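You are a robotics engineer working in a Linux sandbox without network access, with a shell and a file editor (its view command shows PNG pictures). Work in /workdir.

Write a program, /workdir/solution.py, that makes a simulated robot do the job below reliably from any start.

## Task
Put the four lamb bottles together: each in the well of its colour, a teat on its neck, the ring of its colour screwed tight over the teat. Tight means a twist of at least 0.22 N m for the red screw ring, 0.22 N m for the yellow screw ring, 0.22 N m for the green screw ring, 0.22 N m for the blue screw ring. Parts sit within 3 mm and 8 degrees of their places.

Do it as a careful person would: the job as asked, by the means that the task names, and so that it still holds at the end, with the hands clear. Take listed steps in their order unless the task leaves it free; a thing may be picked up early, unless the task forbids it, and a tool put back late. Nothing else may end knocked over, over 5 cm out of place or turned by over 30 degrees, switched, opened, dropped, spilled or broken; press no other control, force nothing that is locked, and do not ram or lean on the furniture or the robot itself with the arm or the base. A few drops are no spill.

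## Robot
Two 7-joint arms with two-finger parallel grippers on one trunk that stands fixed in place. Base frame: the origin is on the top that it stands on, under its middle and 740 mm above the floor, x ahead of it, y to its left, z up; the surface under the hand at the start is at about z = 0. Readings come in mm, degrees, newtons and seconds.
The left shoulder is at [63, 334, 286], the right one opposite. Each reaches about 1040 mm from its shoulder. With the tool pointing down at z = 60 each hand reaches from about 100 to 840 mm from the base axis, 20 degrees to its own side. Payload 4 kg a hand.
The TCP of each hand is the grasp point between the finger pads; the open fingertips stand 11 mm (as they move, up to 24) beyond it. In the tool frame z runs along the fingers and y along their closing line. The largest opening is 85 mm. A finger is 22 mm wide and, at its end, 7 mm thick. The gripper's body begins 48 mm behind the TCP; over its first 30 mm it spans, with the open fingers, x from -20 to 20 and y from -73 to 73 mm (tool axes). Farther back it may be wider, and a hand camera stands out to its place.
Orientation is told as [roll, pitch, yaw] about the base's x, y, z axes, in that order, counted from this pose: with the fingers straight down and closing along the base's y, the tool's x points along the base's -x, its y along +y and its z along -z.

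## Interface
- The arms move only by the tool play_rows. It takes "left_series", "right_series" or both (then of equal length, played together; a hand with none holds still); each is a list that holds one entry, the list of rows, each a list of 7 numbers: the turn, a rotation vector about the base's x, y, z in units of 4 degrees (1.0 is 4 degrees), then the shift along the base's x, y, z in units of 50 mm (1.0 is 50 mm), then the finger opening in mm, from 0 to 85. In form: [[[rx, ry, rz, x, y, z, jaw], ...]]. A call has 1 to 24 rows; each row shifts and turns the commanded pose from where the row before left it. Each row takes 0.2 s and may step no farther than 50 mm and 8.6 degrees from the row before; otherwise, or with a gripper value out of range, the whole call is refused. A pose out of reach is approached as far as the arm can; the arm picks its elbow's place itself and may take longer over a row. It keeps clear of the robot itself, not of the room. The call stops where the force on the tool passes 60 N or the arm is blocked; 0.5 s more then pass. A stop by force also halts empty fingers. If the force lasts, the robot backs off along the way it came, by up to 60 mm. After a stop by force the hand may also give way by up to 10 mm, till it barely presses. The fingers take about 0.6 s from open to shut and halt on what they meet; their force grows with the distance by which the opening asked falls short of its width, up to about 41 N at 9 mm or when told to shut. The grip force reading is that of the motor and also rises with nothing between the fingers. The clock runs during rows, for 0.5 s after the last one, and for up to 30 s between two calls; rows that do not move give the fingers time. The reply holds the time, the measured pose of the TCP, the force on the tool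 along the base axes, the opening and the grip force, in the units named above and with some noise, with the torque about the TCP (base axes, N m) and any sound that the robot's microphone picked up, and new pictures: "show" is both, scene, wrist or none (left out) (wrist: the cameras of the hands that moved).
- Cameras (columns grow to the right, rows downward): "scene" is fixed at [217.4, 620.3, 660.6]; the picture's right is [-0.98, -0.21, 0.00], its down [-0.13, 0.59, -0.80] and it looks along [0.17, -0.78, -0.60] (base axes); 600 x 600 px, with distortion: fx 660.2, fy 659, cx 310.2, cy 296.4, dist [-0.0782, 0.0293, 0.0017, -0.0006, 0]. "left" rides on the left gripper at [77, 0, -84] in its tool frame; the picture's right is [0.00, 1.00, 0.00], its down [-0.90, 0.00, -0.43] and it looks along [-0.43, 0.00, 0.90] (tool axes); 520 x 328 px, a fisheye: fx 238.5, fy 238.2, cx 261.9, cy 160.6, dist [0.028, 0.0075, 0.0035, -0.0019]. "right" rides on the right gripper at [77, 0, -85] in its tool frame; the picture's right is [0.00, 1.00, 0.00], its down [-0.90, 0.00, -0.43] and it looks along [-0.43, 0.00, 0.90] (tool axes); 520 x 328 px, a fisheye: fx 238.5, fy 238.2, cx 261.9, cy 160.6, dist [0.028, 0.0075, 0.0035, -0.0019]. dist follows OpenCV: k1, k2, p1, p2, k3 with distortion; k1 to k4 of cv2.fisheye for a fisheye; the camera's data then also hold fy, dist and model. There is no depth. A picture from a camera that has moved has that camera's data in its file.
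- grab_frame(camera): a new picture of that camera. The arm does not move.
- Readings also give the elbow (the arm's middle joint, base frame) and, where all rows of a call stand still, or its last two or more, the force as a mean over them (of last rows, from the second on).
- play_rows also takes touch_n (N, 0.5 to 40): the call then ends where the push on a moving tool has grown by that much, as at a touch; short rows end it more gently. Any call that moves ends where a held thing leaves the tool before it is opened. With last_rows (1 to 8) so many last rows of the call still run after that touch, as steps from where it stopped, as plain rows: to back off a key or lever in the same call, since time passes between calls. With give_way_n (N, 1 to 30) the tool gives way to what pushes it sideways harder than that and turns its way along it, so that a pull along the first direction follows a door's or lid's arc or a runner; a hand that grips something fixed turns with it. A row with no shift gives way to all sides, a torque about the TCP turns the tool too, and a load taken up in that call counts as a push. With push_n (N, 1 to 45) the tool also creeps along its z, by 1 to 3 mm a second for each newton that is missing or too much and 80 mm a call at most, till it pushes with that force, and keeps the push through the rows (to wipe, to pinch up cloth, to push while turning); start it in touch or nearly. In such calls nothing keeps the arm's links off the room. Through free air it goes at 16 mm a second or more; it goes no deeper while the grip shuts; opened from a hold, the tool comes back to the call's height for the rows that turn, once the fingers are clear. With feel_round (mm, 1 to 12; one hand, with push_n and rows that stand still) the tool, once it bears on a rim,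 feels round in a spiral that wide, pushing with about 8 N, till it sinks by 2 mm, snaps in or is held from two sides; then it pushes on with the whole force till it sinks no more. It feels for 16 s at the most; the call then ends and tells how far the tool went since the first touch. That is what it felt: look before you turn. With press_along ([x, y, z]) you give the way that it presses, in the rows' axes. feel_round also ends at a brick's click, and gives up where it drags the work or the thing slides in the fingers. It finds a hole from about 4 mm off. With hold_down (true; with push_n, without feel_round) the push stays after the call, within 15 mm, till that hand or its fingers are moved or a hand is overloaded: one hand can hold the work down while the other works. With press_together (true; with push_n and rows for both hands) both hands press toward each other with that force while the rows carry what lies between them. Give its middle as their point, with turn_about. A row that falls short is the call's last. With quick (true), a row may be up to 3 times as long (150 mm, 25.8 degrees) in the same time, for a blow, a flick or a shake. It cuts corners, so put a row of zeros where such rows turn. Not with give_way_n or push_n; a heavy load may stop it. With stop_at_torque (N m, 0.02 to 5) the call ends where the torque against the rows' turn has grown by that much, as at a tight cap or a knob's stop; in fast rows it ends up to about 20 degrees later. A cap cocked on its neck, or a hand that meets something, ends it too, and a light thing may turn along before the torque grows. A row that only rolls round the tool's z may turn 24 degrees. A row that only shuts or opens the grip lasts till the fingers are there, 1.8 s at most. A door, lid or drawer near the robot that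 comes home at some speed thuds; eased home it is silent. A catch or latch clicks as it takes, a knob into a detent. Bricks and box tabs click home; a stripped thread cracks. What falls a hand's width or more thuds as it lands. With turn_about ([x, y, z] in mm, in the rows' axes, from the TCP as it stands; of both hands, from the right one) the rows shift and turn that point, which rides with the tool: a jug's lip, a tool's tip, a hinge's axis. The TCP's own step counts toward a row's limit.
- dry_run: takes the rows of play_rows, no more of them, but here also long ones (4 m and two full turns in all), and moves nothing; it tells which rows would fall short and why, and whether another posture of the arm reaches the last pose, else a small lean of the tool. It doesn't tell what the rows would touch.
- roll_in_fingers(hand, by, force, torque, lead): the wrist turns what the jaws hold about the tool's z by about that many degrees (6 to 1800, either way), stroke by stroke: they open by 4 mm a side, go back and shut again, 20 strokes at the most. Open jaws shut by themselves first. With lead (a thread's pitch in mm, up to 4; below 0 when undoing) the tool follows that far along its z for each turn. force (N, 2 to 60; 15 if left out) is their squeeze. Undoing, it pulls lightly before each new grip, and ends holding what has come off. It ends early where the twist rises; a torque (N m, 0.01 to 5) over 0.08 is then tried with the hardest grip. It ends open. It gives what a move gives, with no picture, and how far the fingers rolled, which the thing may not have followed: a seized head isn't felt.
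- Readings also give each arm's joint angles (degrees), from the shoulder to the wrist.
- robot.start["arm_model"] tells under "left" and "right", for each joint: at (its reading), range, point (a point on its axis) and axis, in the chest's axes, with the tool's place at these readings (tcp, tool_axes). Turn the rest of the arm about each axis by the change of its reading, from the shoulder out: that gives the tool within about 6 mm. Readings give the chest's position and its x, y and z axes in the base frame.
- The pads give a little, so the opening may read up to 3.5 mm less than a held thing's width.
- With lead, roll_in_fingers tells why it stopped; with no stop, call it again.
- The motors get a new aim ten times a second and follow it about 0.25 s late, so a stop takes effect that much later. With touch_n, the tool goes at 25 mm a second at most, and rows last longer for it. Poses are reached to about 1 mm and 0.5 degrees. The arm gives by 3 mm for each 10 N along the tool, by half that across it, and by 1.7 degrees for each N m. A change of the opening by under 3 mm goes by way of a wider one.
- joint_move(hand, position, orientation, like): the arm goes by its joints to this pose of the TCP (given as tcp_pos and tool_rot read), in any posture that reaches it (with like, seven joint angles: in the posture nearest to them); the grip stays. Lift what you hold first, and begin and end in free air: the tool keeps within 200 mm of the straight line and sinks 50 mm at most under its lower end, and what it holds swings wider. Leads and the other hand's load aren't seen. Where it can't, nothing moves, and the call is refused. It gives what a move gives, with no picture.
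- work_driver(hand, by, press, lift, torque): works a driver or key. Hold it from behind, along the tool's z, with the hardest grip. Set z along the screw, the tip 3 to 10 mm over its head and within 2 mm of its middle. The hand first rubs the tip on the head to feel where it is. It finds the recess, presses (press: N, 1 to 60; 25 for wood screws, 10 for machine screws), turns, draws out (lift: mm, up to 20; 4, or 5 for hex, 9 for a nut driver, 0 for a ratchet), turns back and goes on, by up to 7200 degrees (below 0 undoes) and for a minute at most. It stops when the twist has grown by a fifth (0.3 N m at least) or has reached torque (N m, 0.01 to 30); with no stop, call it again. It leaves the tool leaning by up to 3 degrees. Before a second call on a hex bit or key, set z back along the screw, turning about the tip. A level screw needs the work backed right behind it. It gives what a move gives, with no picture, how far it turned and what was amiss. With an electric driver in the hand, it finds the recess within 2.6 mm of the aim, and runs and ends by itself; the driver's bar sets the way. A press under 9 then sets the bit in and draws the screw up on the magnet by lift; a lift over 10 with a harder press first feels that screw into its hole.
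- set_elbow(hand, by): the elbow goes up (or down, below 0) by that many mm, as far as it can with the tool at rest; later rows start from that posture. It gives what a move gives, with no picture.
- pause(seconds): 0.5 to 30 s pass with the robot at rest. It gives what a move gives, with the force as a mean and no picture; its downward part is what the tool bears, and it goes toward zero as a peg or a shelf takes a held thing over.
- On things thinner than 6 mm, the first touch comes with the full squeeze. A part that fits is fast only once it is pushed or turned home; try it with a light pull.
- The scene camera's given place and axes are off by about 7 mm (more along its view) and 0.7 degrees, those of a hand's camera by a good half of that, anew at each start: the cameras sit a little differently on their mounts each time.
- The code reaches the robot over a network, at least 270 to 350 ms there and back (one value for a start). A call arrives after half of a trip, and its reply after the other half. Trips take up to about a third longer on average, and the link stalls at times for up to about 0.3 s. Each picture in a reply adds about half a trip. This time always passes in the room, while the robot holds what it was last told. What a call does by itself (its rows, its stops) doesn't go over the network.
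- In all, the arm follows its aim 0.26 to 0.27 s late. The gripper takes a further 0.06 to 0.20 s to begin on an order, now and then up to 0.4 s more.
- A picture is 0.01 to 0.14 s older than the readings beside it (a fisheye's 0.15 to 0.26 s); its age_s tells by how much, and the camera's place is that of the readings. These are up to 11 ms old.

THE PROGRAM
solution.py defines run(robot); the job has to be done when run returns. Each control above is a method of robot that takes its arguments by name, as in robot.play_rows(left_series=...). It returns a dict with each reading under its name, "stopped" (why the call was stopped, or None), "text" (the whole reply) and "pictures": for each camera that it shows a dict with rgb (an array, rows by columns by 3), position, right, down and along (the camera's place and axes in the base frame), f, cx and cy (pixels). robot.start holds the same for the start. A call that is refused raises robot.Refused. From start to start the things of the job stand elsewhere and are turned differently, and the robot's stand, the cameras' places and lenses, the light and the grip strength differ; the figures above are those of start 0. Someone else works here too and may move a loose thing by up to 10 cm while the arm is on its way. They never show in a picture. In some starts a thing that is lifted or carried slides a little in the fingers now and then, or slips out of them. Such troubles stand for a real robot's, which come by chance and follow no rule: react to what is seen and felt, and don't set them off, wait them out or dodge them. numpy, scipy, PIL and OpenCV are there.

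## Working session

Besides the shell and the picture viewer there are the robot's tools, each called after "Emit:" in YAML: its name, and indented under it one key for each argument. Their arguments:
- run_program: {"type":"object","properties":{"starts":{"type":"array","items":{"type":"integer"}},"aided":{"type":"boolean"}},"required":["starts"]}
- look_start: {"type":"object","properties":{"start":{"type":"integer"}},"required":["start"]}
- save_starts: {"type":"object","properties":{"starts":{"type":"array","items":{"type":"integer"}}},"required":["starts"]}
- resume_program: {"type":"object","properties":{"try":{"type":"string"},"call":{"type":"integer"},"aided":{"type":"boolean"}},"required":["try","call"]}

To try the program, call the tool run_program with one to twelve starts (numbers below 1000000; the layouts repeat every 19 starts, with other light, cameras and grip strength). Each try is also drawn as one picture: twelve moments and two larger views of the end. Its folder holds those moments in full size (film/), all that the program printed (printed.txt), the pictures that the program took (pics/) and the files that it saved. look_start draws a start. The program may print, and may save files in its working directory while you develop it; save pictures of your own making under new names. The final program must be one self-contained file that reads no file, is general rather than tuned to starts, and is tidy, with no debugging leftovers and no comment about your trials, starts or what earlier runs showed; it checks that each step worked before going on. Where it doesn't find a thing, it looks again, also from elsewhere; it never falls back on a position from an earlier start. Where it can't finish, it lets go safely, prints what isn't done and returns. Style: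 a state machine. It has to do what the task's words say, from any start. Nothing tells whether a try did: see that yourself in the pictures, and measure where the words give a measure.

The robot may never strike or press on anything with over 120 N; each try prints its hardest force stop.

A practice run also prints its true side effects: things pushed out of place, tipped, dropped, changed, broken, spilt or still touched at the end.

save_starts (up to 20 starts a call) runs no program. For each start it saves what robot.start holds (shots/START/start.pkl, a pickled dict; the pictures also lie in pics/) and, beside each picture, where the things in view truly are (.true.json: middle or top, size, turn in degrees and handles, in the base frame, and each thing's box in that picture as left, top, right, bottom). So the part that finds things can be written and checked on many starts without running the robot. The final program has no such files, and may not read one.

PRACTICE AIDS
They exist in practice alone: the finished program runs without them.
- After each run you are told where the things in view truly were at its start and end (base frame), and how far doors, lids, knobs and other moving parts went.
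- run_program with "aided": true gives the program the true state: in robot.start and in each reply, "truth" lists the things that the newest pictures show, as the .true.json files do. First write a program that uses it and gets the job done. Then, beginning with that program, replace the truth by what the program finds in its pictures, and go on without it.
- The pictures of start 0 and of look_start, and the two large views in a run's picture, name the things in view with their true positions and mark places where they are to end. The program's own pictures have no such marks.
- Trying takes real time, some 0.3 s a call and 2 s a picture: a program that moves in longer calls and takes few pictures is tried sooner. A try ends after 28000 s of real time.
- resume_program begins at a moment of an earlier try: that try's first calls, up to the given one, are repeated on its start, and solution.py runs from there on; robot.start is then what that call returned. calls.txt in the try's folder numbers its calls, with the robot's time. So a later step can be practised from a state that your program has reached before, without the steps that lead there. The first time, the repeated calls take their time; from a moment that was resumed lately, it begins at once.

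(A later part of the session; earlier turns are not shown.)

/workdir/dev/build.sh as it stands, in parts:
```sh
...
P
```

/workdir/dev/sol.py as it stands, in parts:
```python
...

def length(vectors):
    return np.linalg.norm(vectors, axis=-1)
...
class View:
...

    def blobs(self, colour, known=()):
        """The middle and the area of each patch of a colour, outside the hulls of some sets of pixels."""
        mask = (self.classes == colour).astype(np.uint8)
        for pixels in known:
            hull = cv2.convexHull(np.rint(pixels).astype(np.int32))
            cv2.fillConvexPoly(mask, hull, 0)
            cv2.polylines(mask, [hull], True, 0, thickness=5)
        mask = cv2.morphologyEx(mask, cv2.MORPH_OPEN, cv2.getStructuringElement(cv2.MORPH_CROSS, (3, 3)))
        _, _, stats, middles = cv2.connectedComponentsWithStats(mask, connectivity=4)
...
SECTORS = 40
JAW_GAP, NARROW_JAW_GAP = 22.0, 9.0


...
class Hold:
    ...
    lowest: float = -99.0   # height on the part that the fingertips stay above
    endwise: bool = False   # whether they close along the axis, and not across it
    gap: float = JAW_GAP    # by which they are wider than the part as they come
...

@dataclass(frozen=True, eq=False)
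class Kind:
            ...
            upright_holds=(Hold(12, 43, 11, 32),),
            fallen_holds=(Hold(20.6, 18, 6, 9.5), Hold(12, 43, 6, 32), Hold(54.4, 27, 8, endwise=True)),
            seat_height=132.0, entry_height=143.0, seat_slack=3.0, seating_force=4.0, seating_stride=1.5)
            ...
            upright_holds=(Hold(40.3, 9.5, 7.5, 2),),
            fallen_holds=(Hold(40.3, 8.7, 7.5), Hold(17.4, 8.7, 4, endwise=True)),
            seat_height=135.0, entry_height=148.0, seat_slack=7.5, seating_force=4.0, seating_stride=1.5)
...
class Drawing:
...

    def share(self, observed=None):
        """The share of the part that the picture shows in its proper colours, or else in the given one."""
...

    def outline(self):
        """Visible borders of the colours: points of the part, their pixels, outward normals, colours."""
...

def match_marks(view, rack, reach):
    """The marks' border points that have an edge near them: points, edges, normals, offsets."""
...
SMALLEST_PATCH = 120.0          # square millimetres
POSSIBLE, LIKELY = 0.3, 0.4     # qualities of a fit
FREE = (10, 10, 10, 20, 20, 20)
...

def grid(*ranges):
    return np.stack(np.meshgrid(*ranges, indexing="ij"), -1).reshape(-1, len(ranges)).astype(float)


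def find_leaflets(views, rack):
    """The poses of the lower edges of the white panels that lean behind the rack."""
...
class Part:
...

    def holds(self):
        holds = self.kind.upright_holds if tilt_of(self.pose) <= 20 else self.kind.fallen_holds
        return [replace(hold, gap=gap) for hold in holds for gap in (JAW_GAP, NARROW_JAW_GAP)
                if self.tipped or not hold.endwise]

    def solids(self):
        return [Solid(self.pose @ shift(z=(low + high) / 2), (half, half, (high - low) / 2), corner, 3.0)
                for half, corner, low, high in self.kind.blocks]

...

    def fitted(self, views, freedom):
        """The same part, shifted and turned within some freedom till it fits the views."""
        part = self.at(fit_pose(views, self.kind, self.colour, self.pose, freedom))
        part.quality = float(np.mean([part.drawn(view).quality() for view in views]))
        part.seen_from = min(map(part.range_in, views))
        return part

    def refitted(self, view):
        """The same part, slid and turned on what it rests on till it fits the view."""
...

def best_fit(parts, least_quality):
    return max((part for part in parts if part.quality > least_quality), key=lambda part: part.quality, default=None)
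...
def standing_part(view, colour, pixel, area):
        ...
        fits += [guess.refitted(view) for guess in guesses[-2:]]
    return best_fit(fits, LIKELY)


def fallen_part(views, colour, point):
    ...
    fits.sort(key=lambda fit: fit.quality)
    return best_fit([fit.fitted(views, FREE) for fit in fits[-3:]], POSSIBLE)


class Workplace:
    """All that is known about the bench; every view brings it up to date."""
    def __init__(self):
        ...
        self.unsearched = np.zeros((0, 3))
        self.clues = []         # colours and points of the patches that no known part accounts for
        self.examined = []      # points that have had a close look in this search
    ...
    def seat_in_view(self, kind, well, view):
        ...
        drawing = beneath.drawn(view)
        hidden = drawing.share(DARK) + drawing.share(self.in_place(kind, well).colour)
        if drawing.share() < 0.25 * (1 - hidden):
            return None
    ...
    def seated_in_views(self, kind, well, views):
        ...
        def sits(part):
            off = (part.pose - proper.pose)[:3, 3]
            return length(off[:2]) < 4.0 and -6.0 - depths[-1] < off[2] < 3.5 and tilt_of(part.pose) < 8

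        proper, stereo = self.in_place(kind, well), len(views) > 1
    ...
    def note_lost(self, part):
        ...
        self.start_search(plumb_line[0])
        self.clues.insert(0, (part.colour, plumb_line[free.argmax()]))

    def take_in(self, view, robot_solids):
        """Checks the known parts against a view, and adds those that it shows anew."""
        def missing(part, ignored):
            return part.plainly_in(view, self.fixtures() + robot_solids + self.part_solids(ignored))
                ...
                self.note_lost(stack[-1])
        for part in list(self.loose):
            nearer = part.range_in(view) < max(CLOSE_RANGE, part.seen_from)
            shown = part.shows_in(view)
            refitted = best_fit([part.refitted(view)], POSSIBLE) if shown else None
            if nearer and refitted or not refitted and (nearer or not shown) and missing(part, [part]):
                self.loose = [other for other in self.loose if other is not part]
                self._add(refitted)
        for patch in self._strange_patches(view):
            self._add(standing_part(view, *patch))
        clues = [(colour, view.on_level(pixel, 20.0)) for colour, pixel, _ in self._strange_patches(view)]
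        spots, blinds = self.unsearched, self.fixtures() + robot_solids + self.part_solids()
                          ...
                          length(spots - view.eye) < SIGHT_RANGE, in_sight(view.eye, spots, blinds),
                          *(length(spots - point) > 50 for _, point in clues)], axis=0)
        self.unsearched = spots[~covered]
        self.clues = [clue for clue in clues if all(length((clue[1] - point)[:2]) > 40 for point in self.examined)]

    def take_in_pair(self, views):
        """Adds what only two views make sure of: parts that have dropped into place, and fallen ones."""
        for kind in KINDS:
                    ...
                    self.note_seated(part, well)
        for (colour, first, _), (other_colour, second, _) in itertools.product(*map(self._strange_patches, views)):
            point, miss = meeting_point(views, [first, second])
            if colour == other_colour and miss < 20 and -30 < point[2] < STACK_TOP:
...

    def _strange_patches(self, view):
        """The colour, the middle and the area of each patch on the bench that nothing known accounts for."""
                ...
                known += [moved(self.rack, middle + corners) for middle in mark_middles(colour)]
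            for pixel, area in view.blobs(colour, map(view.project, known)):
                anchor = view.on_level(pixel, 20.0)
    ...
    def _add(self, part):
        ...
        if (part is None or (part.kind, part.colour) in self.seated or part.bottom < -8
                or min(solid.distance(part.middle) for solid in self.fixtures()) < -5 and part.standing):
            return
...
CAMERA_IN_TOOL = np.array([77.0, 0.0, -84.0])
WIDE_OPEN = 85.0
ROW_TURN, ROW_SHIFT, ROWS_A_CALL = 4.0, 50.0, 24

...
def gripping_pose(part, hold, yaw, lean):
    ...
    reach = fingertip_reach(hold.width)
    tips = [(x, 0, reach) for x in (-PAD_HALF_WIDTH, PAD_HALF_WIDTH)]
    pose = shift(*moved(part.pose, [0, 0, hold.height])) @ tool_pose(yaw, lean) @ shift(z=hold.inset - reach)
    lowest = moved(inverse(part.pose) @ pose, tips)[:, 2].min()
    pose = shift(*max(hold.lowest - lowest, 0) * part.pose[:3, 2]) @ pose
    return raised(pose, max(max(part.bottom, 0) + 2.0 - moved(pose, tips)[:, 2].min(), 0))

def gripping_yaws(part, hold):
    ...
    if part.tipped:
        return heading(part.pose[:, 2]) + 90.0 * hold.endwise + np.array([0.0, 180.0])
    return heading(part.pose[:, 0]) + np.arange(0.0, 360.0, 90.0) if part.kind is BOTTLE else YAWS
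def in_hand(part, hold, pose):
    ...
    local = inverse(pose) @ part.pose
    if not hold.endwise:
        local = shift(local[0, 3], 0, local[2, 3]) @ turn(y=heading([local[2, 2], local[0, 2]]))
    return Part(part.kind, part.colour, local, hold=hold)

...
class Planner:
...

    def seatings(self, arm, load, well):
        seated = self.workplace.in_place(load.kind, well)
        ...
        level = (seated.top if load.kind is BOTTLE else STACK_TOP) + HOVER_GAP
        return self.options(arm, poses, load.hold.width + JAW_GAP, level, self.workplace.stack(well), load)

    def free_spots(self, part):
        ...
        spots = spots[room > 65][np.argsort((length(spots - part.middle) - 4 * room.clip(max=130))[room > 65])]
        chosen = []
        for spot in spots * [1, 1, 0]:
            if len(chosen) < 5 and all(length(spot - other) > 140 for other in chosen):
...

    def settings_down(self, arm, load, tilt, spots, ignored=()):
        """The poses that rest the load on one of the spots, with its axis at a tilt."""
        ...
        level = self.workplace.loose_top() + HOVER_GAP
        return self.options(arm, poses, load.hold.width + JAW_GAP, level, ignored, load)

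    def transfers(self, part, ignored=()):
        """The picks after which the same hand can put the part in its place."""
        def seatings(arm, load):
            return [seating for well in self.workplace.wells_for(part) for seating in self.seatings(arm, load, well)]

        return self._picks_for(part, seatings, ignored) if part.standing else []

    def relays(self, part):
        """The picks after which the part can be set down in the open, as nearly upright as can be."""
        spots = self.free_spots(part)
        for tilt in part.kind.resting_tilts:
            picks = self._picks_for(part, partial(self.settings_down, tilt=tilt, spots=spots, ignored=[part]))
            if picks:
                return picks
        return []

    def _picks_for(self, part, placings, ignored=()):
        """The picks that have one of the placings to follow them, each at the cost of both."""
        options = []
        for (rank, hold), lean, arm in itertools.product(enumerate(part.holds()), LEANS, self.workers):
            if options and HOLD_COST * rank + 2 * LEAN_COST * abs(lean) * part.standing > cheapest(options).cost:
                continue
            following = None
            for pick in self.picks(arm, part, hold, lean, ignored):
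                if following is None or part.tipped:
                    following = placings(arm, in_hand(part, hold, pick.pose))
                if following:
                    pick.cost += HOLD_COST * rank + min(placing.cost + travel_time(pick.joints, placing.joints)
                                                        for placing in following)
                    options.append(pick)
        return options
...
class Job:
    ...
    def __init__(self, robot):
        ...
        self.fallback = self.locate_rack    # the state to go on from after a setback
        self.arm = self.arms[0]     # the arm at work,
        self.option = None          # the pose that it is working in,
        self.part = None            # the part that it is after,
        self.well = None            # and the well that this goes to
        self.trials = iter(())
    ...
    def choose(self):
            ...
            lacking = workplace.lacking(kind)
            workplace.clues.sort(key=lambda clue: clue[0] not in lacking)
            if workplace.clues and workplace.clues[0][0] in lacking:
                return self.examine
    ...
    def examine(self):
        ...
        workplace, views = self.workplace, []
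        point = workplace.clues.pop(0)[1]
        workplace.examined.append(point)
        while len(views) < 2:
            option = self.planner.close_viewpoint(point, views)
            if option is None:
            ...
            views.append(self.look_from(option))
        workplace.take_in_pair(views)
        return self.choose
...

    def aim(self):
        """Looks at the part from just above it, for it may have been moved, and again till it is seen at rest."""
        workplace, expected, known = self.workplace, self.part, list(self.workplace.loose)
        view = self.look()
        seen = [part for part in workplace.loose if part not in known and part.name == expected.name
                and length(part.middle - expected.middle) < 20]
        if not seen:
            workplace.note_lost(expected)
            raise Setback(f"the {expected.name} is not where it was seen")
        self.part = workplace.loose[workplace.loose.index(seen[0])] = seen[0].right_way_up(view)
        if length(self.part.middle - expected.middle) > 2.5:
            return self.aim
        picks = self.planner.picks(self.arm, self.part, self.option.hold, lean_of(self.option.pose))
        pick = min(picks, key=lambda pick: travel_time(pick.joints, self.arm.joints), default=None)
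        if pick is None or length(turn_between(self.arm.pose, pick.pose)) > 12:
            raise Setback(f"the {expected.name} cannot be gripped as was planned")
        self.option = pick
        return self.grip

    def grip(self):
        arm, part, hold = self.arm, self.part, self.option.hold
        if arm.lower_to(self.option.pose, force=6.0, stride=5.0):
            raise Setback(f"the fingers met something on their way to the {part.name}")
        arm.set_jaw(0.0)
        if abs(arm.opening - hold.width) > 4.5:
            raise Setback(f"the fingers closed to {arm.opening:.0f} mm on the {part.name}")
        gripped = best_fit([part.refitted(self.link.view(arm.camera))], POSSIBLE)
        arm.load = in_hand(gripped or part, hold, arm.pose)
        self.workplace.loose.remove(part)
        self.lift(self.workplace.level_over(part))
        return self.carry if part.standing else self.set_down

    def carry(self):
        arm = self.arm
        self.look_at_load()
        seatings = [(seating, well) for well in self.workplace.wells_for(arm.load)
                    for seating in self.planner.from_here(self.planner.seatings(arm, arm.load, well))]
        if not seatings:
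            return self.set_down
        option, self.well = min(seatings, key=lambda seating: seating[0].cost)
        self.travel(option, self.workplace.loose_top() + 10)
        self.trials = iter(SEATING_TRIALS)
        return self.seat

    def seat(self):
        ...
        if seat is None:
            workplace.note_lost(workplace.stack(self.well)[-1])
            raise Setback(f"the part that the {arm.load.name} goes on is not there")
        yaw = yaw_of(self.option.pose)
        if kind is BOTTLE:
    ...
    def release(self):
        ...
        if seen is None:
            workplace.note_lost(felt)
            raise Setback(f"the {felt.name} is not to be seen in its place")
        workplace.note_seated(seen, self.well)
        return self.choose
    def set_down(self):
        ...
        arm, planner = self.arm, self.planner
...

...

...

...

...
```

```bash
cd /workdir && cat > tmp/e2.py <<'EOF'
import sys; sys.path.insert(0,'/workdir/dev')
from ed import *
# holds
between('20','    endwise: bool','@dataclass(frozen=True, eq=False)','''    skew: float = 0.0       # of their closing line, from square across a lying part's axis
    spread: float = 0.0     # by which the part may be wider than that, as it lies
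    gap: float = JAW_GAP    # by which they are wider still as they come

    @property
    def opening(self):
        return min(self.width + self.spread + self.gap, WIDE_OPEN)


''')
sub('20','JAW_GAP, NARROW_JAW_GAP = 22.0, 9.0\n','WIDE_OPEN, JAW_GAP, NARROW_JAW_GAP = 85.0, 22.0, 9.0\nENDWISE = 90.0\n')
sub('50','WIDE_OPEN = 85.0\n','')
sub('20','fallen_holds=(Hold(20.6, 18, 6, 9.5), Hold(12, 43, 6, 32), Hold(54.4, 27, 8, endwise=True)),','''fallen_holds=(Hold(12, 43, 6, 32), Hold(20.6, 18, 6, 13), Hold(12, 45, 6, 33, 30.0, 12.0),
                          Hold(12, 45, 6, 33, -30.0, 12.0), Hold(54.4, 27, 8, skew=ENDWISE)),''')
sub('20','Hold(17.4, 8.7, 4, endwise=True)','Hold(17.4, 8.7, 4, skew=ENDWISE)')
sub('60','90.0 * hold.endwise','hold.skew')
sub('60','    if not hold.endwise:\n','    if hold.skew != ENDWISE:\n')
sub('60','return Part(part.kind, part.colour, local, hold=hold)','return Part(part.kind, part.colour, local, hold=replace(hold, gap=JAW_GAP))')
sub('60','poses, load.hold.width + JAW_GAP, level, self.workplace','poses, load.hold.opening, level, self.workplace')
sub('60','poses, load.hold.width + JAW_GAP, level, ignored','poses, load.hold.opening, level, ignored')
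sub('70','self.arm.set_jaw(part.hold.width + JAW_GAP)','self.arm.set_jaw(part.hold.opening)')
sub('60','''    tips = [(x, 0, reach) for x in (-PAD_HALF_WIDTH, PAD_HALF_WIDTH)]
''','''    pad = grid((-PAD_HALF_WIDTH, PAD_HALF_WIDTH), [0], (reach, reach - 20))
''')
sub('60','@ pose, tips)','@ pose, pad)'); sub('60','moved(pose, tips)','moved(pose, pad)')
between('40','    def holds(self)','    def solids(self)','''    def holds(self):
        holds = self.kind.upright_holds if tilt_of(self.pose) <= 20 else self.kind.fallen_holds
        half, corner = self.kind.blocks[0][:2]
        cornerwise = 2 * (half - corner) * (abs(unit(self.pose[2, :2])).sum() - 1) if self.tipped else 0.0
        return [replace(hold, spread=hold.spread + cornerwise, gap=gap)
                for hold in holds for gap in (JAW_GAP, NARROW_JAW_GAP) if self.tipped or not hold.skew]

''')
between('40','    def refitted(self','def best_fit','''    def refitted(self, *views):
        """The same part, slid and turned on what it rests on till it fits the views; a ring may be either way up."""
        freedom = [10, 10, 0, 0, 0, 15 * (self.kind is BOTTLE or self.tipped)]
        part = self.fitted(views, freedom)
        if self.kind is not RING or self.tipped or part.seen_from > 1.3 * CLOSE_RANGE:
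            return part
        both_ways = [part, self.at(self.pose @ shift(z=RING.height) @ turn(y=180)).fitted(views, freedom)]
        both_ways.sort(key=lambda ring: tilt_of(ring.pose))
        return both_ways[best_fit(both_ways, -1).gapes_in(min(views, key=self.range_in))]

    def gapes_in(self, view):
        """Whether a level ring shows a dark bore where its top face should be, and so is upside down."""
        inner, outer = (view.rgb_at(view.project(self.middle + circle(radius, RING.height / 2)))
                        for radius in (13.9, 17.6))
        return bool(np.median(length(inner - outer) / (length(outer) + 1)) > 0.23)

    def settled(self):
        """The same part resting exactly on the bench, if it nearly does; or None."""
        tilt = min(self.kind.resting_tilts, key=lambda tilt: abs(tilt - tilt_of(self.pose)))
        if abs(tilt - tilt_of(self.pose)) > 8 or abs(self.bottom) > 5:
            return None
        axis = unit(np.cross([0, 0, 1], self.pose[:3, 2]))
        pose = shift(*self.middle) @ turn(*axis * (tilt - tilt_of(self.pose))) @ shift(*-self.middle) @ self.pose
        return self.at(raised(pose, -self.at(pose).bottom))

    def plainly_in(self, view, blinds):
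        """Whether the view must show the part, if it is there."""
        return (self.range_in(view) < SIGHT_RANGE and self.drawn(view).hidden_share() < 0.3
                and in_sight(view.eye, self.points[self.points[:, 2] > 4][::37], blinds).mean() > 0.8)


''')
between('20','    def share(self','    def outline','''    def share(self, observed=()):
        """The share of the part that the picture shows in its proper colours, or else in any of the given ones."""
        hits = [np.isin(self.view.class_at(self.area(colour)), observed or colour) for colour in (self.colour, PALE)]
        return float(np.concatenate(hits + [[False]]).mean())

    def hidden_share(self):
        """The share of the part that may be behind a finger or another part, or out of the picture."""
        return self.share([colour for colour in (*COLOURS, ORANGE, DARK) if colour != self.colour])

''')
sub('40','''        hidden = drawing.share(DARK) + drawing.share(self.in_place(kind, well).colour)
        if drawing.share() < 0.25 * (1 - hidden):''','''        if drawing.share() < 0.25 * (1 - drawing.hidden_share()):''')
sub('40','POSSIBLE, LIKELY = 0.3, 0.4     # qualities of a fit','POSSIBLE, LIKELY, SURE = 0.3, 0.42, 0.6     # qualities of a fit')
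sub('40','    return best_fit(fits, LIKELY)\n','    return best_fit(fits, SURE if colour == ORANGE else LIKELY)\n')
sub('40','''    return best_fit([fit.fitted(views, FREE) for fit in fits[-3:]], POSSIBLE)
''','''    part = best_fit([fit.fitted(views, FREE) for fit in fits[-3:]], LIKELY)
    return part and (part.settled() or part).refitted(*views)
''')
sub('40','''            return length(off[:2]) < 4.0 and -6.0 - depths[-1] < off[2] < 3.5 and tilt_of(part.pose) < 8
''','''            return (length(off[:2]) < 4.0 and -6.0 - depths[-1] < off[2] < 3.5 and tilt_of(part.pose) < 8
                    and not (kind is RING and all(map(part.gapes_in, views))))
''')
between('40','        def missing(part, ignored)','        for patch in self._strange','''        for part in list(self.loose):
            shown = part.drawn(view).share() > 0.2
            if shown and part.range_in(view) > max(CLOSE_RANGE, part.seen_from):
                continue
            refitted = best_fit([part.refitted(view)], POSSIBLE) if shown else None
            if refitted or part.plainly_in(view, self.fixtures() + robot_solids + self.part_solids([part])):
                self.loose = [other for other in self.loose if other is not part]
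                self._add(refitted)
''')
sub('40','''        for (colour, first, _), (other_colour, second, _) in itertools.product(*map(self._strange_patches, views)):
''','''        doubted = [part for part in self.loose if length((part.middle - focus)[:2]) < 80 and part.quality < 0.7]
        patches = [self._strange_patches(view, doubted) for view in views]
        for (colour, first, _), (other_colour, second, _) in itertools.product(*patches):
''')
sub('40','def take_in_pair(self, views):\n        """Adds what only two views make sure of','def take_in_pair(self, views, focus):\n        """Adds what only two views of a point make sure of')
sub('70','workplace.take_in_pair(views)','workplace.take_in_pair(views, point)')
between('40','    def _strange_patches','            for pixel, area in view.blobs','''    def _strange_patches(self, view, doubted=()):
        """The colour, the middle and the area of each patch on the bench that nothing known accounts for."""
        patches, parts = [], [part for part in (*self.loose, *self.seated.values()) if part not in doubted]
        for colour in (*COLOURS, ORANGE):
            known = [part.points for part in parts if part.colour == colour]
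            if colour != ORANGE:
                known += [moved(self.rack, area) for area in painted_areas(colour, moved(inverse(self.rack), view.eye))]
''')
sub('30','def match_marks(','''def painted_areas(colour, eye):
    """The corners of a colour's marks, and of its band on the side of the rack that faces the eye."""
    corners = grid((-1, 1), (-1, 1), [0]) * [*MARK_HALF, 0]
    band = grid(well_x(colour) + corners[1:3, 0], [np.sign(eye[1]) * RACK_HALF[1]], (0, RACK_TOP))
    return [middle + corners for middle in mark_middles(colour)] + [band] * int(abs(eye[1]) > RACK_HALF[1])


def match_marks(''')
sub('40','''or min(solid.distance(part.middle) for solid in self.fixtures()) < -5 and part.standing):''','''or min(solid.distance(part.middle) for solid in self.fixtures()) < -5):''')
# planner
sub('60','''    def seatings(self, arm, load, well):''','''    def seatings(self, arm, load, well, ignored=()):''')
sub('60','level, self.workplace.stack(well), load)','level, [*self.workplace.stack(well), *ignored], load)')
between('60','        chosen = []\n        for spot','    def settings_down','''        tested, chosen = [], []
        for spot in spots * [1, 1, 0]:
            if len(chosen) < 6 and len(tested) < 12 and all(length(spot - other) > 140 for other in tested):
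                tested.append(spot)
                if self.transfers(part.at(shift(*spot)), [part]):
                    chosen.append(spot)
        return chosen

''')
between('60','        def seatings(arm, load):','    def _picks_for','''        def seatings(arm, load):
            wells = self.workplace.wells_for(part)
            return [seating for well in wells for seating in self.seatings(arm, load, well, [part, *ignored])]

        return self._picks_for(part, seatings, ignored) if part.standing else []

    def relays(self, part, spots=None, tilts=None):
        """The picks after which the part can be set down in the open, as nearly upright as can be."""
        spots = spots or self.free_spots(part)
        for tilt in tilts or part.kind.resting_tilts:
            picks = self._picks_for(part, partial(self.settings_down, tilt=tilt, spots=spots, ignored=[part]))
            if picks:
                return picks
        return []

    def resting_place(self, arm):
        """Where to rest an arm's load: upright if that can be, or else so that the next grip can turn it further."""
        load, spots, tilts = arm.load, self.free_spots(arm.carried), arm.load.kind.resting_tilts
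        for rank, tilt in enumerate(tilts):
            options = sorted(self.from_here(self.settings_down(arm, load, tilt, spots)), key=lambda option: option.cost)
            for option in options[::len(options) // 20 + 1] if rank else ():
                if self.relays(load.at(option.pose @ load.pose), spots, tilts[:rank]):
                    return option
            if options:
                return options[0]
        return None

''')
# job
between('70','    def aim(self)','    def carry(self)','''    def aim(self):
        """Looks at the part from just above it, for it may have been moved, and again till it is seen at rest."""
        workplace, expected = self.workplace, self.part
        self.look()
        seen = [part for part in workplace.loose if part.name == expected.name
                and length(part.middle - expected.middle) < 20 and (part is not expected or part.quality > SURE)]
        if not seen:
            self.lose(expected, "is not where it was seen")
        self.part = seen[0]
        if length(self.part.middle - expected.middle) > 2.5:
            return self.aim
        picks = self.planner.picks(self.arm, self.part, self.option.hold, lean_of(self.option.pose))
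        pick = min(picks, key=lambda pick: travel_time(pick.joints, self.arm.joints), default=None)
        if pick is None or length(turn_between(self.arm.pose, pick.pose)) > 12:
            raise Setback(f"the {expected.name} cannot be gripped as was planned")
        self.option = pick
        return self.grip

    def grip(self):
        arm, part, hold = self.arm, self.part, self.option.hold
        if arm.lower_to(self.option.pose, force=6.0, stride=5.0) and apart(arm.pose, self.option.pose) > 4:
            self.lose(part, "is not free for the fingers")
        arm.set_jaw(0.0)
        if not -4.5 < arm.opening - hold.width < 4.5 + hold.spread:
            self.lose(part, "is not properly between the fingers")
        gripped = best_fit([part.refitted(self.link.view(arm.camera))], POSSIBLE) or part
        arm.load = in_hand(gripped, hold, arm.pose)
        self.workplace.loose.remove(part)
        self.lift(self.workplace.level_over(part))
        return self.carry if gripped.standing else self.set_down

''')
sub('70','''        self.part = seen[0]
''','''        self.part = seen[0]
        if abs(tilt_of(self.part.pose) - tilt_of(expected.pose)) > 10:
            raise Setback(f"the {expected.name} lies another way up than it seemed to")
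''')
between('70','        arm, planner = self.arm, self.planner\n        self.look_at_load()','    # States: screwing','''        self.look_at_load()
        self.note_setback(f"the {self.arm.load.name} needs another grip")
        option = self.planner.resting_place(self.arm)
        if option is not None:
            self.travel(option, self.workplace.loose_top() + 10)
            self.look_at_load()
        self.put_down()
        return self.choose

''')
sub('70','''            workplace.note_lost(workplace.stack(self.well)[-1])
            raise Setback(f"the part that the {arm.load.name} goes on is not there")
''','''            self.lose(workplace.stack(self.well)[-1], "has left its place")
''')
sub('70','''            workplace.note_lost(felt)
            raise Setback(f"the {felt.name} is not to be seen in its place")
''','''            self.lose(felt, "is not to be seen in its place")
''')
sub('70','''            self.workplace.note_lost(self.part)
            raise Setback(f"the fingers met something on their way to the {self.part.name}")
''','''            self.lose(self.part, "is not free for the fingers")
''')
sub('70','''        self.workplace.note_lost(self.part)
        raise Setback(f"the {self.part.name} turns without getting snug")
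''','''        self.workplace.loose.append(self.workplace.seated.pop((RING, self.well)))
        raise Setback(f"the {self.part.name} does not find the thread, and has to come off again")
''')
sub('70','''            workplace.note_lost(self.part)
            raise Setback(f"the {self.part.name} is not to be seen in its place")
''','''            self.lose(self.part, "is not to be seen in its place")
''')
sub('70','''    def check_load(self)''','''    def lose(self, part, trouble):
        """Gives up what was known about a part, so that it is looked for afresh."""
        self.workplace.note_lost(part)
        raise Setback(f"the {part.name} {trouble}")

    def check_load(self)''')
sub('70','''        arm = self.arm
        if arm.load is not None and not arm.holds_load:''','''        arm = self.arm
        if arm.load is not None:
            arm.set_jaw(0.0)
        if arm.load is not None and not arm.holds_load:''')
EOF
python3 tmp/e2.py && sh dev/build.sh
cat > dev/t19.py <<'EOF'
from util import *
from collections import defaultdict
D=defaultdict(list)
def gape(p,v):
    a,b=(v.rgb_at(v.project(p.middle+circle(r,RING.height/2))) for r in(13.9,17.6)); return np.median(length(a-b)/(length(b)+1))
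for run,s in [(11,s) for s in S11]+[(12,s) for s in (8,14,15,16,18,2,9,13)]:
    T=Try(run,s); W=T.workplace()
    for i in T.pics('release','check_ring','grip'):
        v=T.view(i); st=T.state[i]
        for p in true_parts(v.truth):
            if p.kind is RING and length((p.middle-v.tool[:3,3])[:2])<30:
                r=p.at(shift(*p.middle[:2])).refitted(v) if st=='grip' else W.seated_in_views(RING,p.colour,[v])
                D[st].append((gape(r,v) if r else 9,run,s,i,round(lean_of(v.tool)),r and round(tilt_of(r.pose))))
for k,v in D.items():
    v.sort(); print(k,len(v),[(round(float(a),2),*b) for a,*b in v[len(v)//2:len(v)//2+1]+v[-4:]])
EOF
python3 dev/t19.py
```

```text
grip 77 [(0.05, 12, 16, 159, 0, 0), (0.12, 11, 11, 291, -30, 0), (0.13, 12, 18, 340, -22, 0), (0.17, 12, 16, 302, -30, 0), (0.18, 11, 11, 248, -22, 0)]
release 76 [(0.05, 12, 16, 312, -30, 0), (0.07, 11, 6, 297, 0, 0), (0.08, 12, 2, 234, 0, 0), (0.08, 11, 7, 241, 0, 0), (0.08, 11, 2, 266, 0, 0)]
check_ring 76 [(0.08, 12, 9, 198, 0, 0), (0.1, 12, 2, 219, 0, 0), (0.1, 11, 10, 204, 0, 0), (0.1, 11, 2, 295, 0, 0), (0.11, 12, 15, 233, 0, 0)]
```

```bash
cd /workdir && sed -i 's/+ 1)) > 0.23)/+ 1)) > 0.28)/' src/40_workplace.py && sh dev/build.sh && cat > dev/t20.py <<'EOF'
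# pairs of examine views: what is added against the truth
from util import *
run=int(sys.argv[1]); res=Counter(); errs=[]
for s in map(int,sys.argv[2:]):
    T=Try(run,s); pairs=[]; cur=[]; done=Counter()
    for l in T.lines:
        if l.startswith('STATE'): cur=[]; ex='examine' in l; focus=ex and np.array(ast.literal_eval(l[l.index('['):l.rindex(']')+1])[0][1])
        if ex and 'grab_frame' in l:
            cur.append(int(l.split()[0]))
            if len(cur)==2: pairs.append((cur,focus))
    for pair,focus in pairs:
        key=tuple((focus[:2]/40).round()); done[key]+=1
        if done[key]>2: continue
        V=[T.view(i) for i in pair]; W=T.workplace(); P={(p.name,tuple(p.middle.round(-1))):p for v in V for p in true_parts(v.truth)}.values(); odd=[]
        for p in P:
            w=min(COLOURS,key=lambda w:length((W.in_place(p.kind,w).middle-p.middle)))
            if p.t['tilt']<3 and length(W.in_place(p.kind,w).middle-p.middle)<11: W.seated[p.kind,w]=p
            elif p.t['tilt']<3 and p.t['foot_top_z'][0]<2 and length((p.middle-focus)[:2])>60: p.pose=flat_pose(*p.middle[:2],p.t['yaw']); p.quality=.7; p.seen_from=300; W.loose.append(p)
            else: odd.append(p)
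        n0=list(W.loose)
        for v in V: W.take_in(v,CAMERA_POLE)
        W.take_in_pair(V,focus)
        for q in W.loose:
            m=[p for p in P if p.name==q.name and length(p.middle-q.middle)<9 and abs(p.t['tilt']-tilt_of(q.pose))<12]
            if not m: res['false']+=1; print('FALSE',s,pair,q.name,q.middle.round(),round(tilt_of(q.pose)),round(q.quality,2),round(q.seen_from),[(p.name,p.middle.round().tolist(),p.t['tilt']) for p in P if p.colour==q.colour and length(p.middle-q.middle)<90])
            elif m[0] in odd: res['ok',q.kind.name,int(round(tilt_of(q.pose),-1))]+=1; errs.append(length(m[0].middle-q.middle))
        for p in odd:
            if length((p.middle-focus)[:2])<70 and not any(q.name==p.name and length(p.middle-q.middle)<9 for q in W.loose): res['missed']+=1; print('MISSED',s,pair,p.name,p.middle,p.t['tilt'])
print(dict(res),np.percentile(errs,[50,90,100]))
EOF
(python3 dev/t20.py 13 19 20 21 29 > tmp/o1.txt 2>&1 & python3 dev/t20.py 13 23 24 31 33 > tmp/o2.txt 2>&1; wait); cat tmp/o1.txt tmp/o2.txt | cut -c1-330
```

```text
MISSED 19 [1474, 1476] blue ring [ 265. -188.  149.] 180
FALSE 20 [211, 213] rubber teat [139. -23.  27.] 0 0.87 307 [('rubber teat', [132.0, -11.0, 11.0], 102)]
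FALSE 21 [483, 485] rubber teat [ 469. -189.   16.] 77 0.61 374 [('rubber teat', [473.0, -190.0, 11.0], 102)]
MISSED 29 [129, 131] red bottle [ 174. -264.   64.] 0
FALSE 29 [236, 238] yellow bottle [ 238. -223.   86.] 180 0.49 210 [('yellow bottle', [239.0, -224.0, 114.0], 0)]
{('ok', 'bottle', 90): 4, ('ok', 'bottle', 0): 17, ('ok', 'teat', 0): 5, ('ok', 'teat', 100): 13, ('ok', 'ring', 180): 10, 'missed': 2, ('ok', 'ring', 90): 2, ('ok', 'ring', 0): 3, 'false': 3} [0.58 1.12 4.52]
FALSE 23 [75, 77] rubber teat [ 351. -100.   12.] 86 0.57 281 [('rubber teat', [349.0, -99.0, 11.0], 102)]
FALSE 31 [117, 119] rubber teat [ 105. -448.   27.] 0 0.62 350 [('rubber teat', [92.0, -450.0, 11.0], 102)]
MISSED 31 [286, 288] red ring [ 219. -228.  172.] 52
FALSE 31 [319, 321] red ring [ 219. -228.  172.] 127 0.9 184 [('red ring', [219.0, -228.0, 172.0], 52)]
MISSED 31 [334, 336] red ring [ 219. -228.  172.] 52
MISSED 31 [407, 410] red ring [ 219. -228.  172.] 52
{('ok', 'bottle', 50): 1, ('ok', 'teat', 100): 29, 'false': 3, ('ok', 'bottle', 120): 2, ('ok', 'bottle', 0): 8, ('ok', 'bottle', 90): 4, ('ok', 'teat', 0): 4, 'missed': 3, ('ok', 'ring', 50): 4, ('ok', 'ring', 0): 3} [0.67 1.38 2.09]
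```

```bash
cd /workdir && cat > tmp/e3.py <<'EOF'
import sys; sys.path.insert(0,'/workdir/dev')
from ed import *
between('10','    def blobs(self','        mask = cv2.morphologyEx','''    def blobs(self, colour, known=()):
        """The middle and the area of each patch of a colour, away from some sets of known pixels."""
        taken = np.zeros_like(self.classes)
        for pixels in known:
            column, row = np.rint(pixels).astype(int)[self.class_at(pixels) != DARK].T
            taken[row, column] = 1
        mask = (self.classes == colour) & ~cv2.dilate(taken, np.ones((7, 7), np.uint8))
''')
between('30','def painted_areas','def match_marks(','''def painted_points(colour, eye):
    """Points all over a colour's marks, and over its band on the side of the rack that faces the eye."""
    along, across = (np.linspace(-half, half, int(half)) for half in MARK_HALF)
    marks = [middle + grid(along, across, [0]) for middle in mark_middles(colour)]
    band = grid(well_x(colour) + along, [np.sign(eye[1]) * RACK_HALF[1]], np.arange(0, RACK_TOP, 2))
    return np.concatenate(marks + [band] if abs(eye[1]) > RACK_HALF[1] else marks)


''')
sub('40','''            known = [part.points for part in parts if part.colour == colour]
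            if colour != ORANGE:
                known += [moved(self.rack, area) for area in painted_areas(colour, moved(inverse(self.rack), view.eye))]
            for pixel, area in view.blobs(colour, map(view.project, known)):''','''            known = [part.drawn(view).area(colour) for part in parts if part.colour == colour]
            if colour != ORANGE:
                paint = painted_points(colour, moved(inverse(self.rack), view.eye))
                known.append(view.project(moved(self.rack, paint)))
            for pixel, area in view.blobs(colour, known):''')
sub('40','''def grid(*ranges):
    return np.stack(np.meshgrid(*ranges, indexing="ij"), -1).reshape(-1, len(ranges)).astype(float)


''','')
sub('00','''def length(vectors):''','''def grid(*ranges):
    return np.stack(np.meshgrid(*ranges, indexing="ij"), -1).reshape(-1, len(ranges)).astype(float)


def length(vectors):''')
sub('40','''        """The same part resting exactly on the bench, if it nearly does; or None."""
        tilt = min(self.kind.resting_tilts, key=lambda tilt: abs(tilt - tilt_of(self.pose)))
        if abs(tilt - tilt_of(self.pose)) > 8 or abs(self.bottom) > 5:
            return None
''','''        """The same part in the nearest of the ways in which it can rest on the bench."""
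        tilt = min(self.kind.resting_tilts, key=lambda tilt: abs(tilt - tilt_of(self.pose)))
''')
sub('40','''    return part and (part.settled() or part).refitted(*views)
''','''    return part and (best_fit([part.settled().refitted(*views)], 0.85 * part.quality) or part)
''')
sub('40','''        doubted = [part for part in self.loose if length((part.middle - focus)[:2]) < 80 and part.quality < 0.7]
''','''        doubted = [part for part in self.loose if length((part.middle - focus)[:2]) < 60]
        for part in doubted:
            part.judge_by(views)
''')
sub('40','''        part.quality = float(np.mean([part.drawn(view).quality() for view in views]))
        part.seen_from = min(map(part.range_in, views))
        return part
''','''        part.judge_by(views)
        return part
''')
sub('40','''    def fitted(self''','''    def judge_by(self, views):
        self.quality = float(np.mean([self.drawn(view).quality() for view in views]))
        self.seen_from = min(map(self.range_in, views))

    def fitted(self''')
EOF
python3 tmp/e3.py && sh dev/build.sh; (python3 dev/t20.py 13 19 20 21 29 > tmp/o1.txt 2>&1 & python3 dev/t20.py 13 23 24 31 33 > tmp/o2.txt 2>&1; wait); cat tmp/o1.txt tmp/o2.txt | cut -c1-330
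```

```text
MISSED 19 [1474, 1476] blue ring [ 265. -188.  149.] 180
FALSE 20 [211, 213] rubber teat [139. -23.  27.] 0 0.87 307 [('rubber teat', [132.0, -11.0, 11.0], 102)]
FALSE 21 [483, 485] rubber teat [ 469. -189.   16.] 77 0.6 374 [('rubber teat', [473.0, -190.0, 11.0], 102)]
FALSE 21 [949, 951] blue ring [ 166. -746.    4.] 8 0.54 305 [('blue ring', [167.0, -746.0, 9.0], 180)]
MISSED 29 [129, 131] red bottle [ 174. -264.   64.] 0
FALSE 29 [236, 238] yellow bottle [ 238. -223.   86.] 180 0.5 210 [('yellow bottle', [239.0, -224.0, 114.0], 0)]
{('ok', 'bottle', 90): 4, ('ok', 'bottle', 0): 17, ('ok', 'teat', 0): 6, ('ok', 'teat', 100): 13, ('ok', 'ring', 180): 12, 'missed': 2, ('ok', 'ring', 90): 2, ('ok', 'ring', 0): 4, 'false': 4} [0.58 1.05 4.52]
FALSE 23 [75, 77] rubber teat [ 351. -100.   12.] 86 0.58 281 [('rubber teat', [349.0, -99.0, 11.0], 102)]
FALSE 31 [117, 119] rubber teat [ 105. -448.   27.] 0 0.62 350 [('rubber teat', [92.0, -450.0, 11.0], 102)]
FALSE 31 [319, 321] red ring [ 219. -228.  172.] 128 0.91 184 [('red ring', [219.0, -228.0, 172.0], 52)]
{('ok', 'bottle', 50): 1, ('ok', 'teat', 100): 29, 'false': 3, ('ok', 'bottle', 120): 2, ('ok', 'bottle', 0): 8, ('ok', 'bottle', 90): 4, ('ok', 'teat', 0): 5, ('ok', 'ring', 50): 7, ('ok', 'ring', 0): 6} [0.7  1.47 3.13]
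```

```bash
cd /workdir && python3 dev/pics.py 13 20:211 20:213 31:117 31:119 19:1474 19:1476
```

```text
(no output)
```

View /workdir/tmp/a.png

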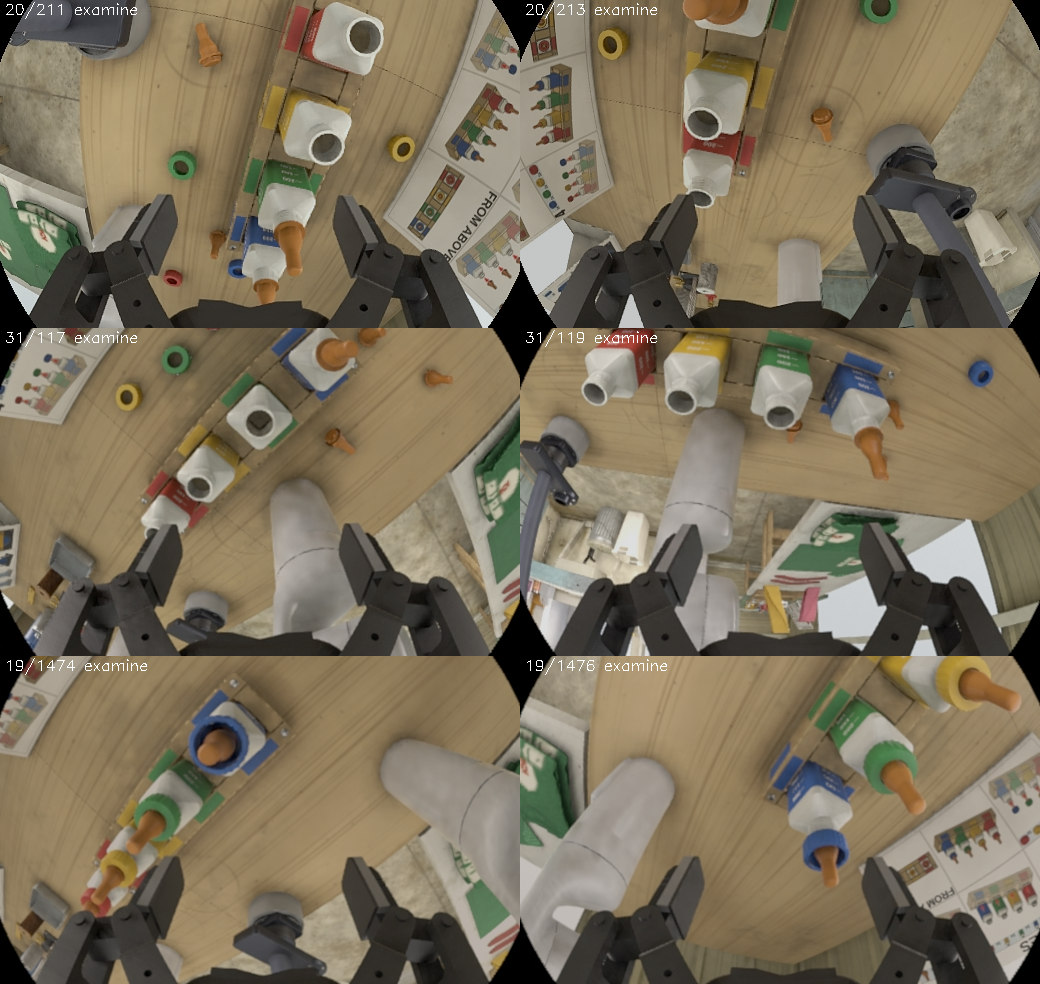

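```bash
cd /workdir && python3 - <<'EOF'
import sys; sys.path.insert(0,'/workdir/dev')
from ed import *
sub('40','''        doubted = [part for part in self.loose if length((part.middle - focus)[:2]) < 60]
''','''        doubted = [part for part in self.loose if part.colour == clue.colour and length(part.middle - clue.point) < 250]
''')
sub('40','def take_in_pair(self, views, focus):\n        """Adds what only two views of a point make sure of','def take_in_pair(self, views, clue):\n        """Adds what only two views of a clue make sure of')
sub('40','''class Workplace:''','''@dataclass
class Clue:
    """A place where there may be a part of this colour."""
    colour: int
    point: np.ndarray


class Workplace:''')
sub('40','self.clues = []         # colours and points of the patches that no known part accounts for','self.clues = []')
sub('40','self.clues.insert(0, (part.colour, plumb_line[free.argmax()]))','self.clues.insert(0, Clue(part.colour, plumb_line[free.argmax()]))')
sub('40','clues = [(colour, view.on_level','clues = [Clue(colour, view.on_level')
sub('40','*(length(spots - point) > 50 for _, point in clues)','*(length(spots - clue.point) > 50 for clue in clues)')
sub('40','(clue[1] - point)','(clue.point - point)')
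sub('70','clue[0] not in lacking','clue.colour not in lacking'); sub('70','workplace.clues[0][0] in','workplace.clues[0].colour in')
sub('70','''        point = workplace.clues.pop(0)[1]
        workplace.examined.append(point)''','''        clue = workplace.clues.pop(0)
        workplace.examined.append(clue.point)''')
sub('70','close_viewpoint(point, views)','close_viewpoint(clue.point, views)'); sub('70','take_in_pair(views, point)','take_in_pair(views, clue)')
sub('/workdir/dev/trace.py','[(c,p.round().tolist()) for c,p in job.workplace.clues]','[(c.colour,c.point.round().tolist()) for c in job.workplace.clues]')
sub('/workdir/dev/t20.py',"focus=ex and np.array(ast.literal_eval(l[l.index('['):l.rindex(']')+1])[0][1])","focus=ex and ast.literal_eval(l[l.index('['):l.rindex(']')+1])[0]")
sub('/workdir/dev/t20.py',"    for pair,focus in pairs:\n","    for pair,(col,focus) in pairs:\n        focus=np.array(focus)\n")
sub('/workdir/dev/t20.py',"W.take_in_pair(V,focus)","n1=len(W.seated); W.take_in_pair(V,Clue(col,focus))\n        if len(W.seated)>n1: print('SEATED',s,pair,[(p.name,p.middle.round(),round(p.quality,2)) for p in list(W.seated.values())[n1:]])")
EOF
sh dev/build.sh; python3 - <<'EOF'
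import sys; sys.path.insert(0,'/workdir/dev')
from util import *
T=Try(13,19); V=[T.view(i) for i in (1474,1476)]; W=T.workplace()
p=Part(RING,BLUE,shift(265,-188,149+8.7)@turn(y=180)).fitted(V,FREE); print(p.middle,tilt_of(p.pose),p.quality,[p.gapes_in(v) for v in V],W.seated_in_views(RING,BLUE,V))
for k in(BOTTLE,TEAT): W.seated[k,BLUE]=W.in_place(k,BLUE)
print([[x for x in W._strange_patches(v) if x[0]==BLUE] for v in V])
q=fallen_part(V,BLUE,p.middle); print(q and (q.middle,tilt_of(q.pose),q.quality))
EOF
```

```text
[ 265.81 -188.52  147.7 ] 179.1707690404829 0.3669876877890778 [True, True] None
[[(4, array([221.93,  89.74]), np.int32(980))], [(4, array([303.3 , 189.45]), np.int32(909))]]
None
```

```bash
cd /workdir && ls && ls src dev && wc -l src/*
```

```text
dev
pics
runs
shots
solution.py
src
start0
tmp
dev:
ba1.py
ba2.py
ba3.py
build.sh
c1.py
drop.py
ed.py
mont.py
o1.py
o2.py
pics.py
pr.sh
slides.py
sol.py
stats.py
story.py
t1.py
t10.py
t11.py
t12.py
t13.py
t14.py
t15.py
t16.py
t17.py
t18.py
t19.py
t2.py
t20.py
t3.py
t4.py
t5.py
t6.py
t7.py
t8.py
t9.py
tr.sh
trace.py
util.py
vis0.py
x1.py
x2.py
x3.py
x4.py
xlib.py

src:
00_head.py
10_view.py
20_shape.py
30_rack.py
40_workplace.py
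50_arm.py
60_plan.py
70_job.py
  110 src/00_head.py
  143 src/10_view.py
  216 src/20_shape.py
   90 src/30_rack.py
  410 src/40_workplace.py
  183 src/50_arm.py
  369 src/60_plan.py
  438 src/70_job.py
 1959 total
```

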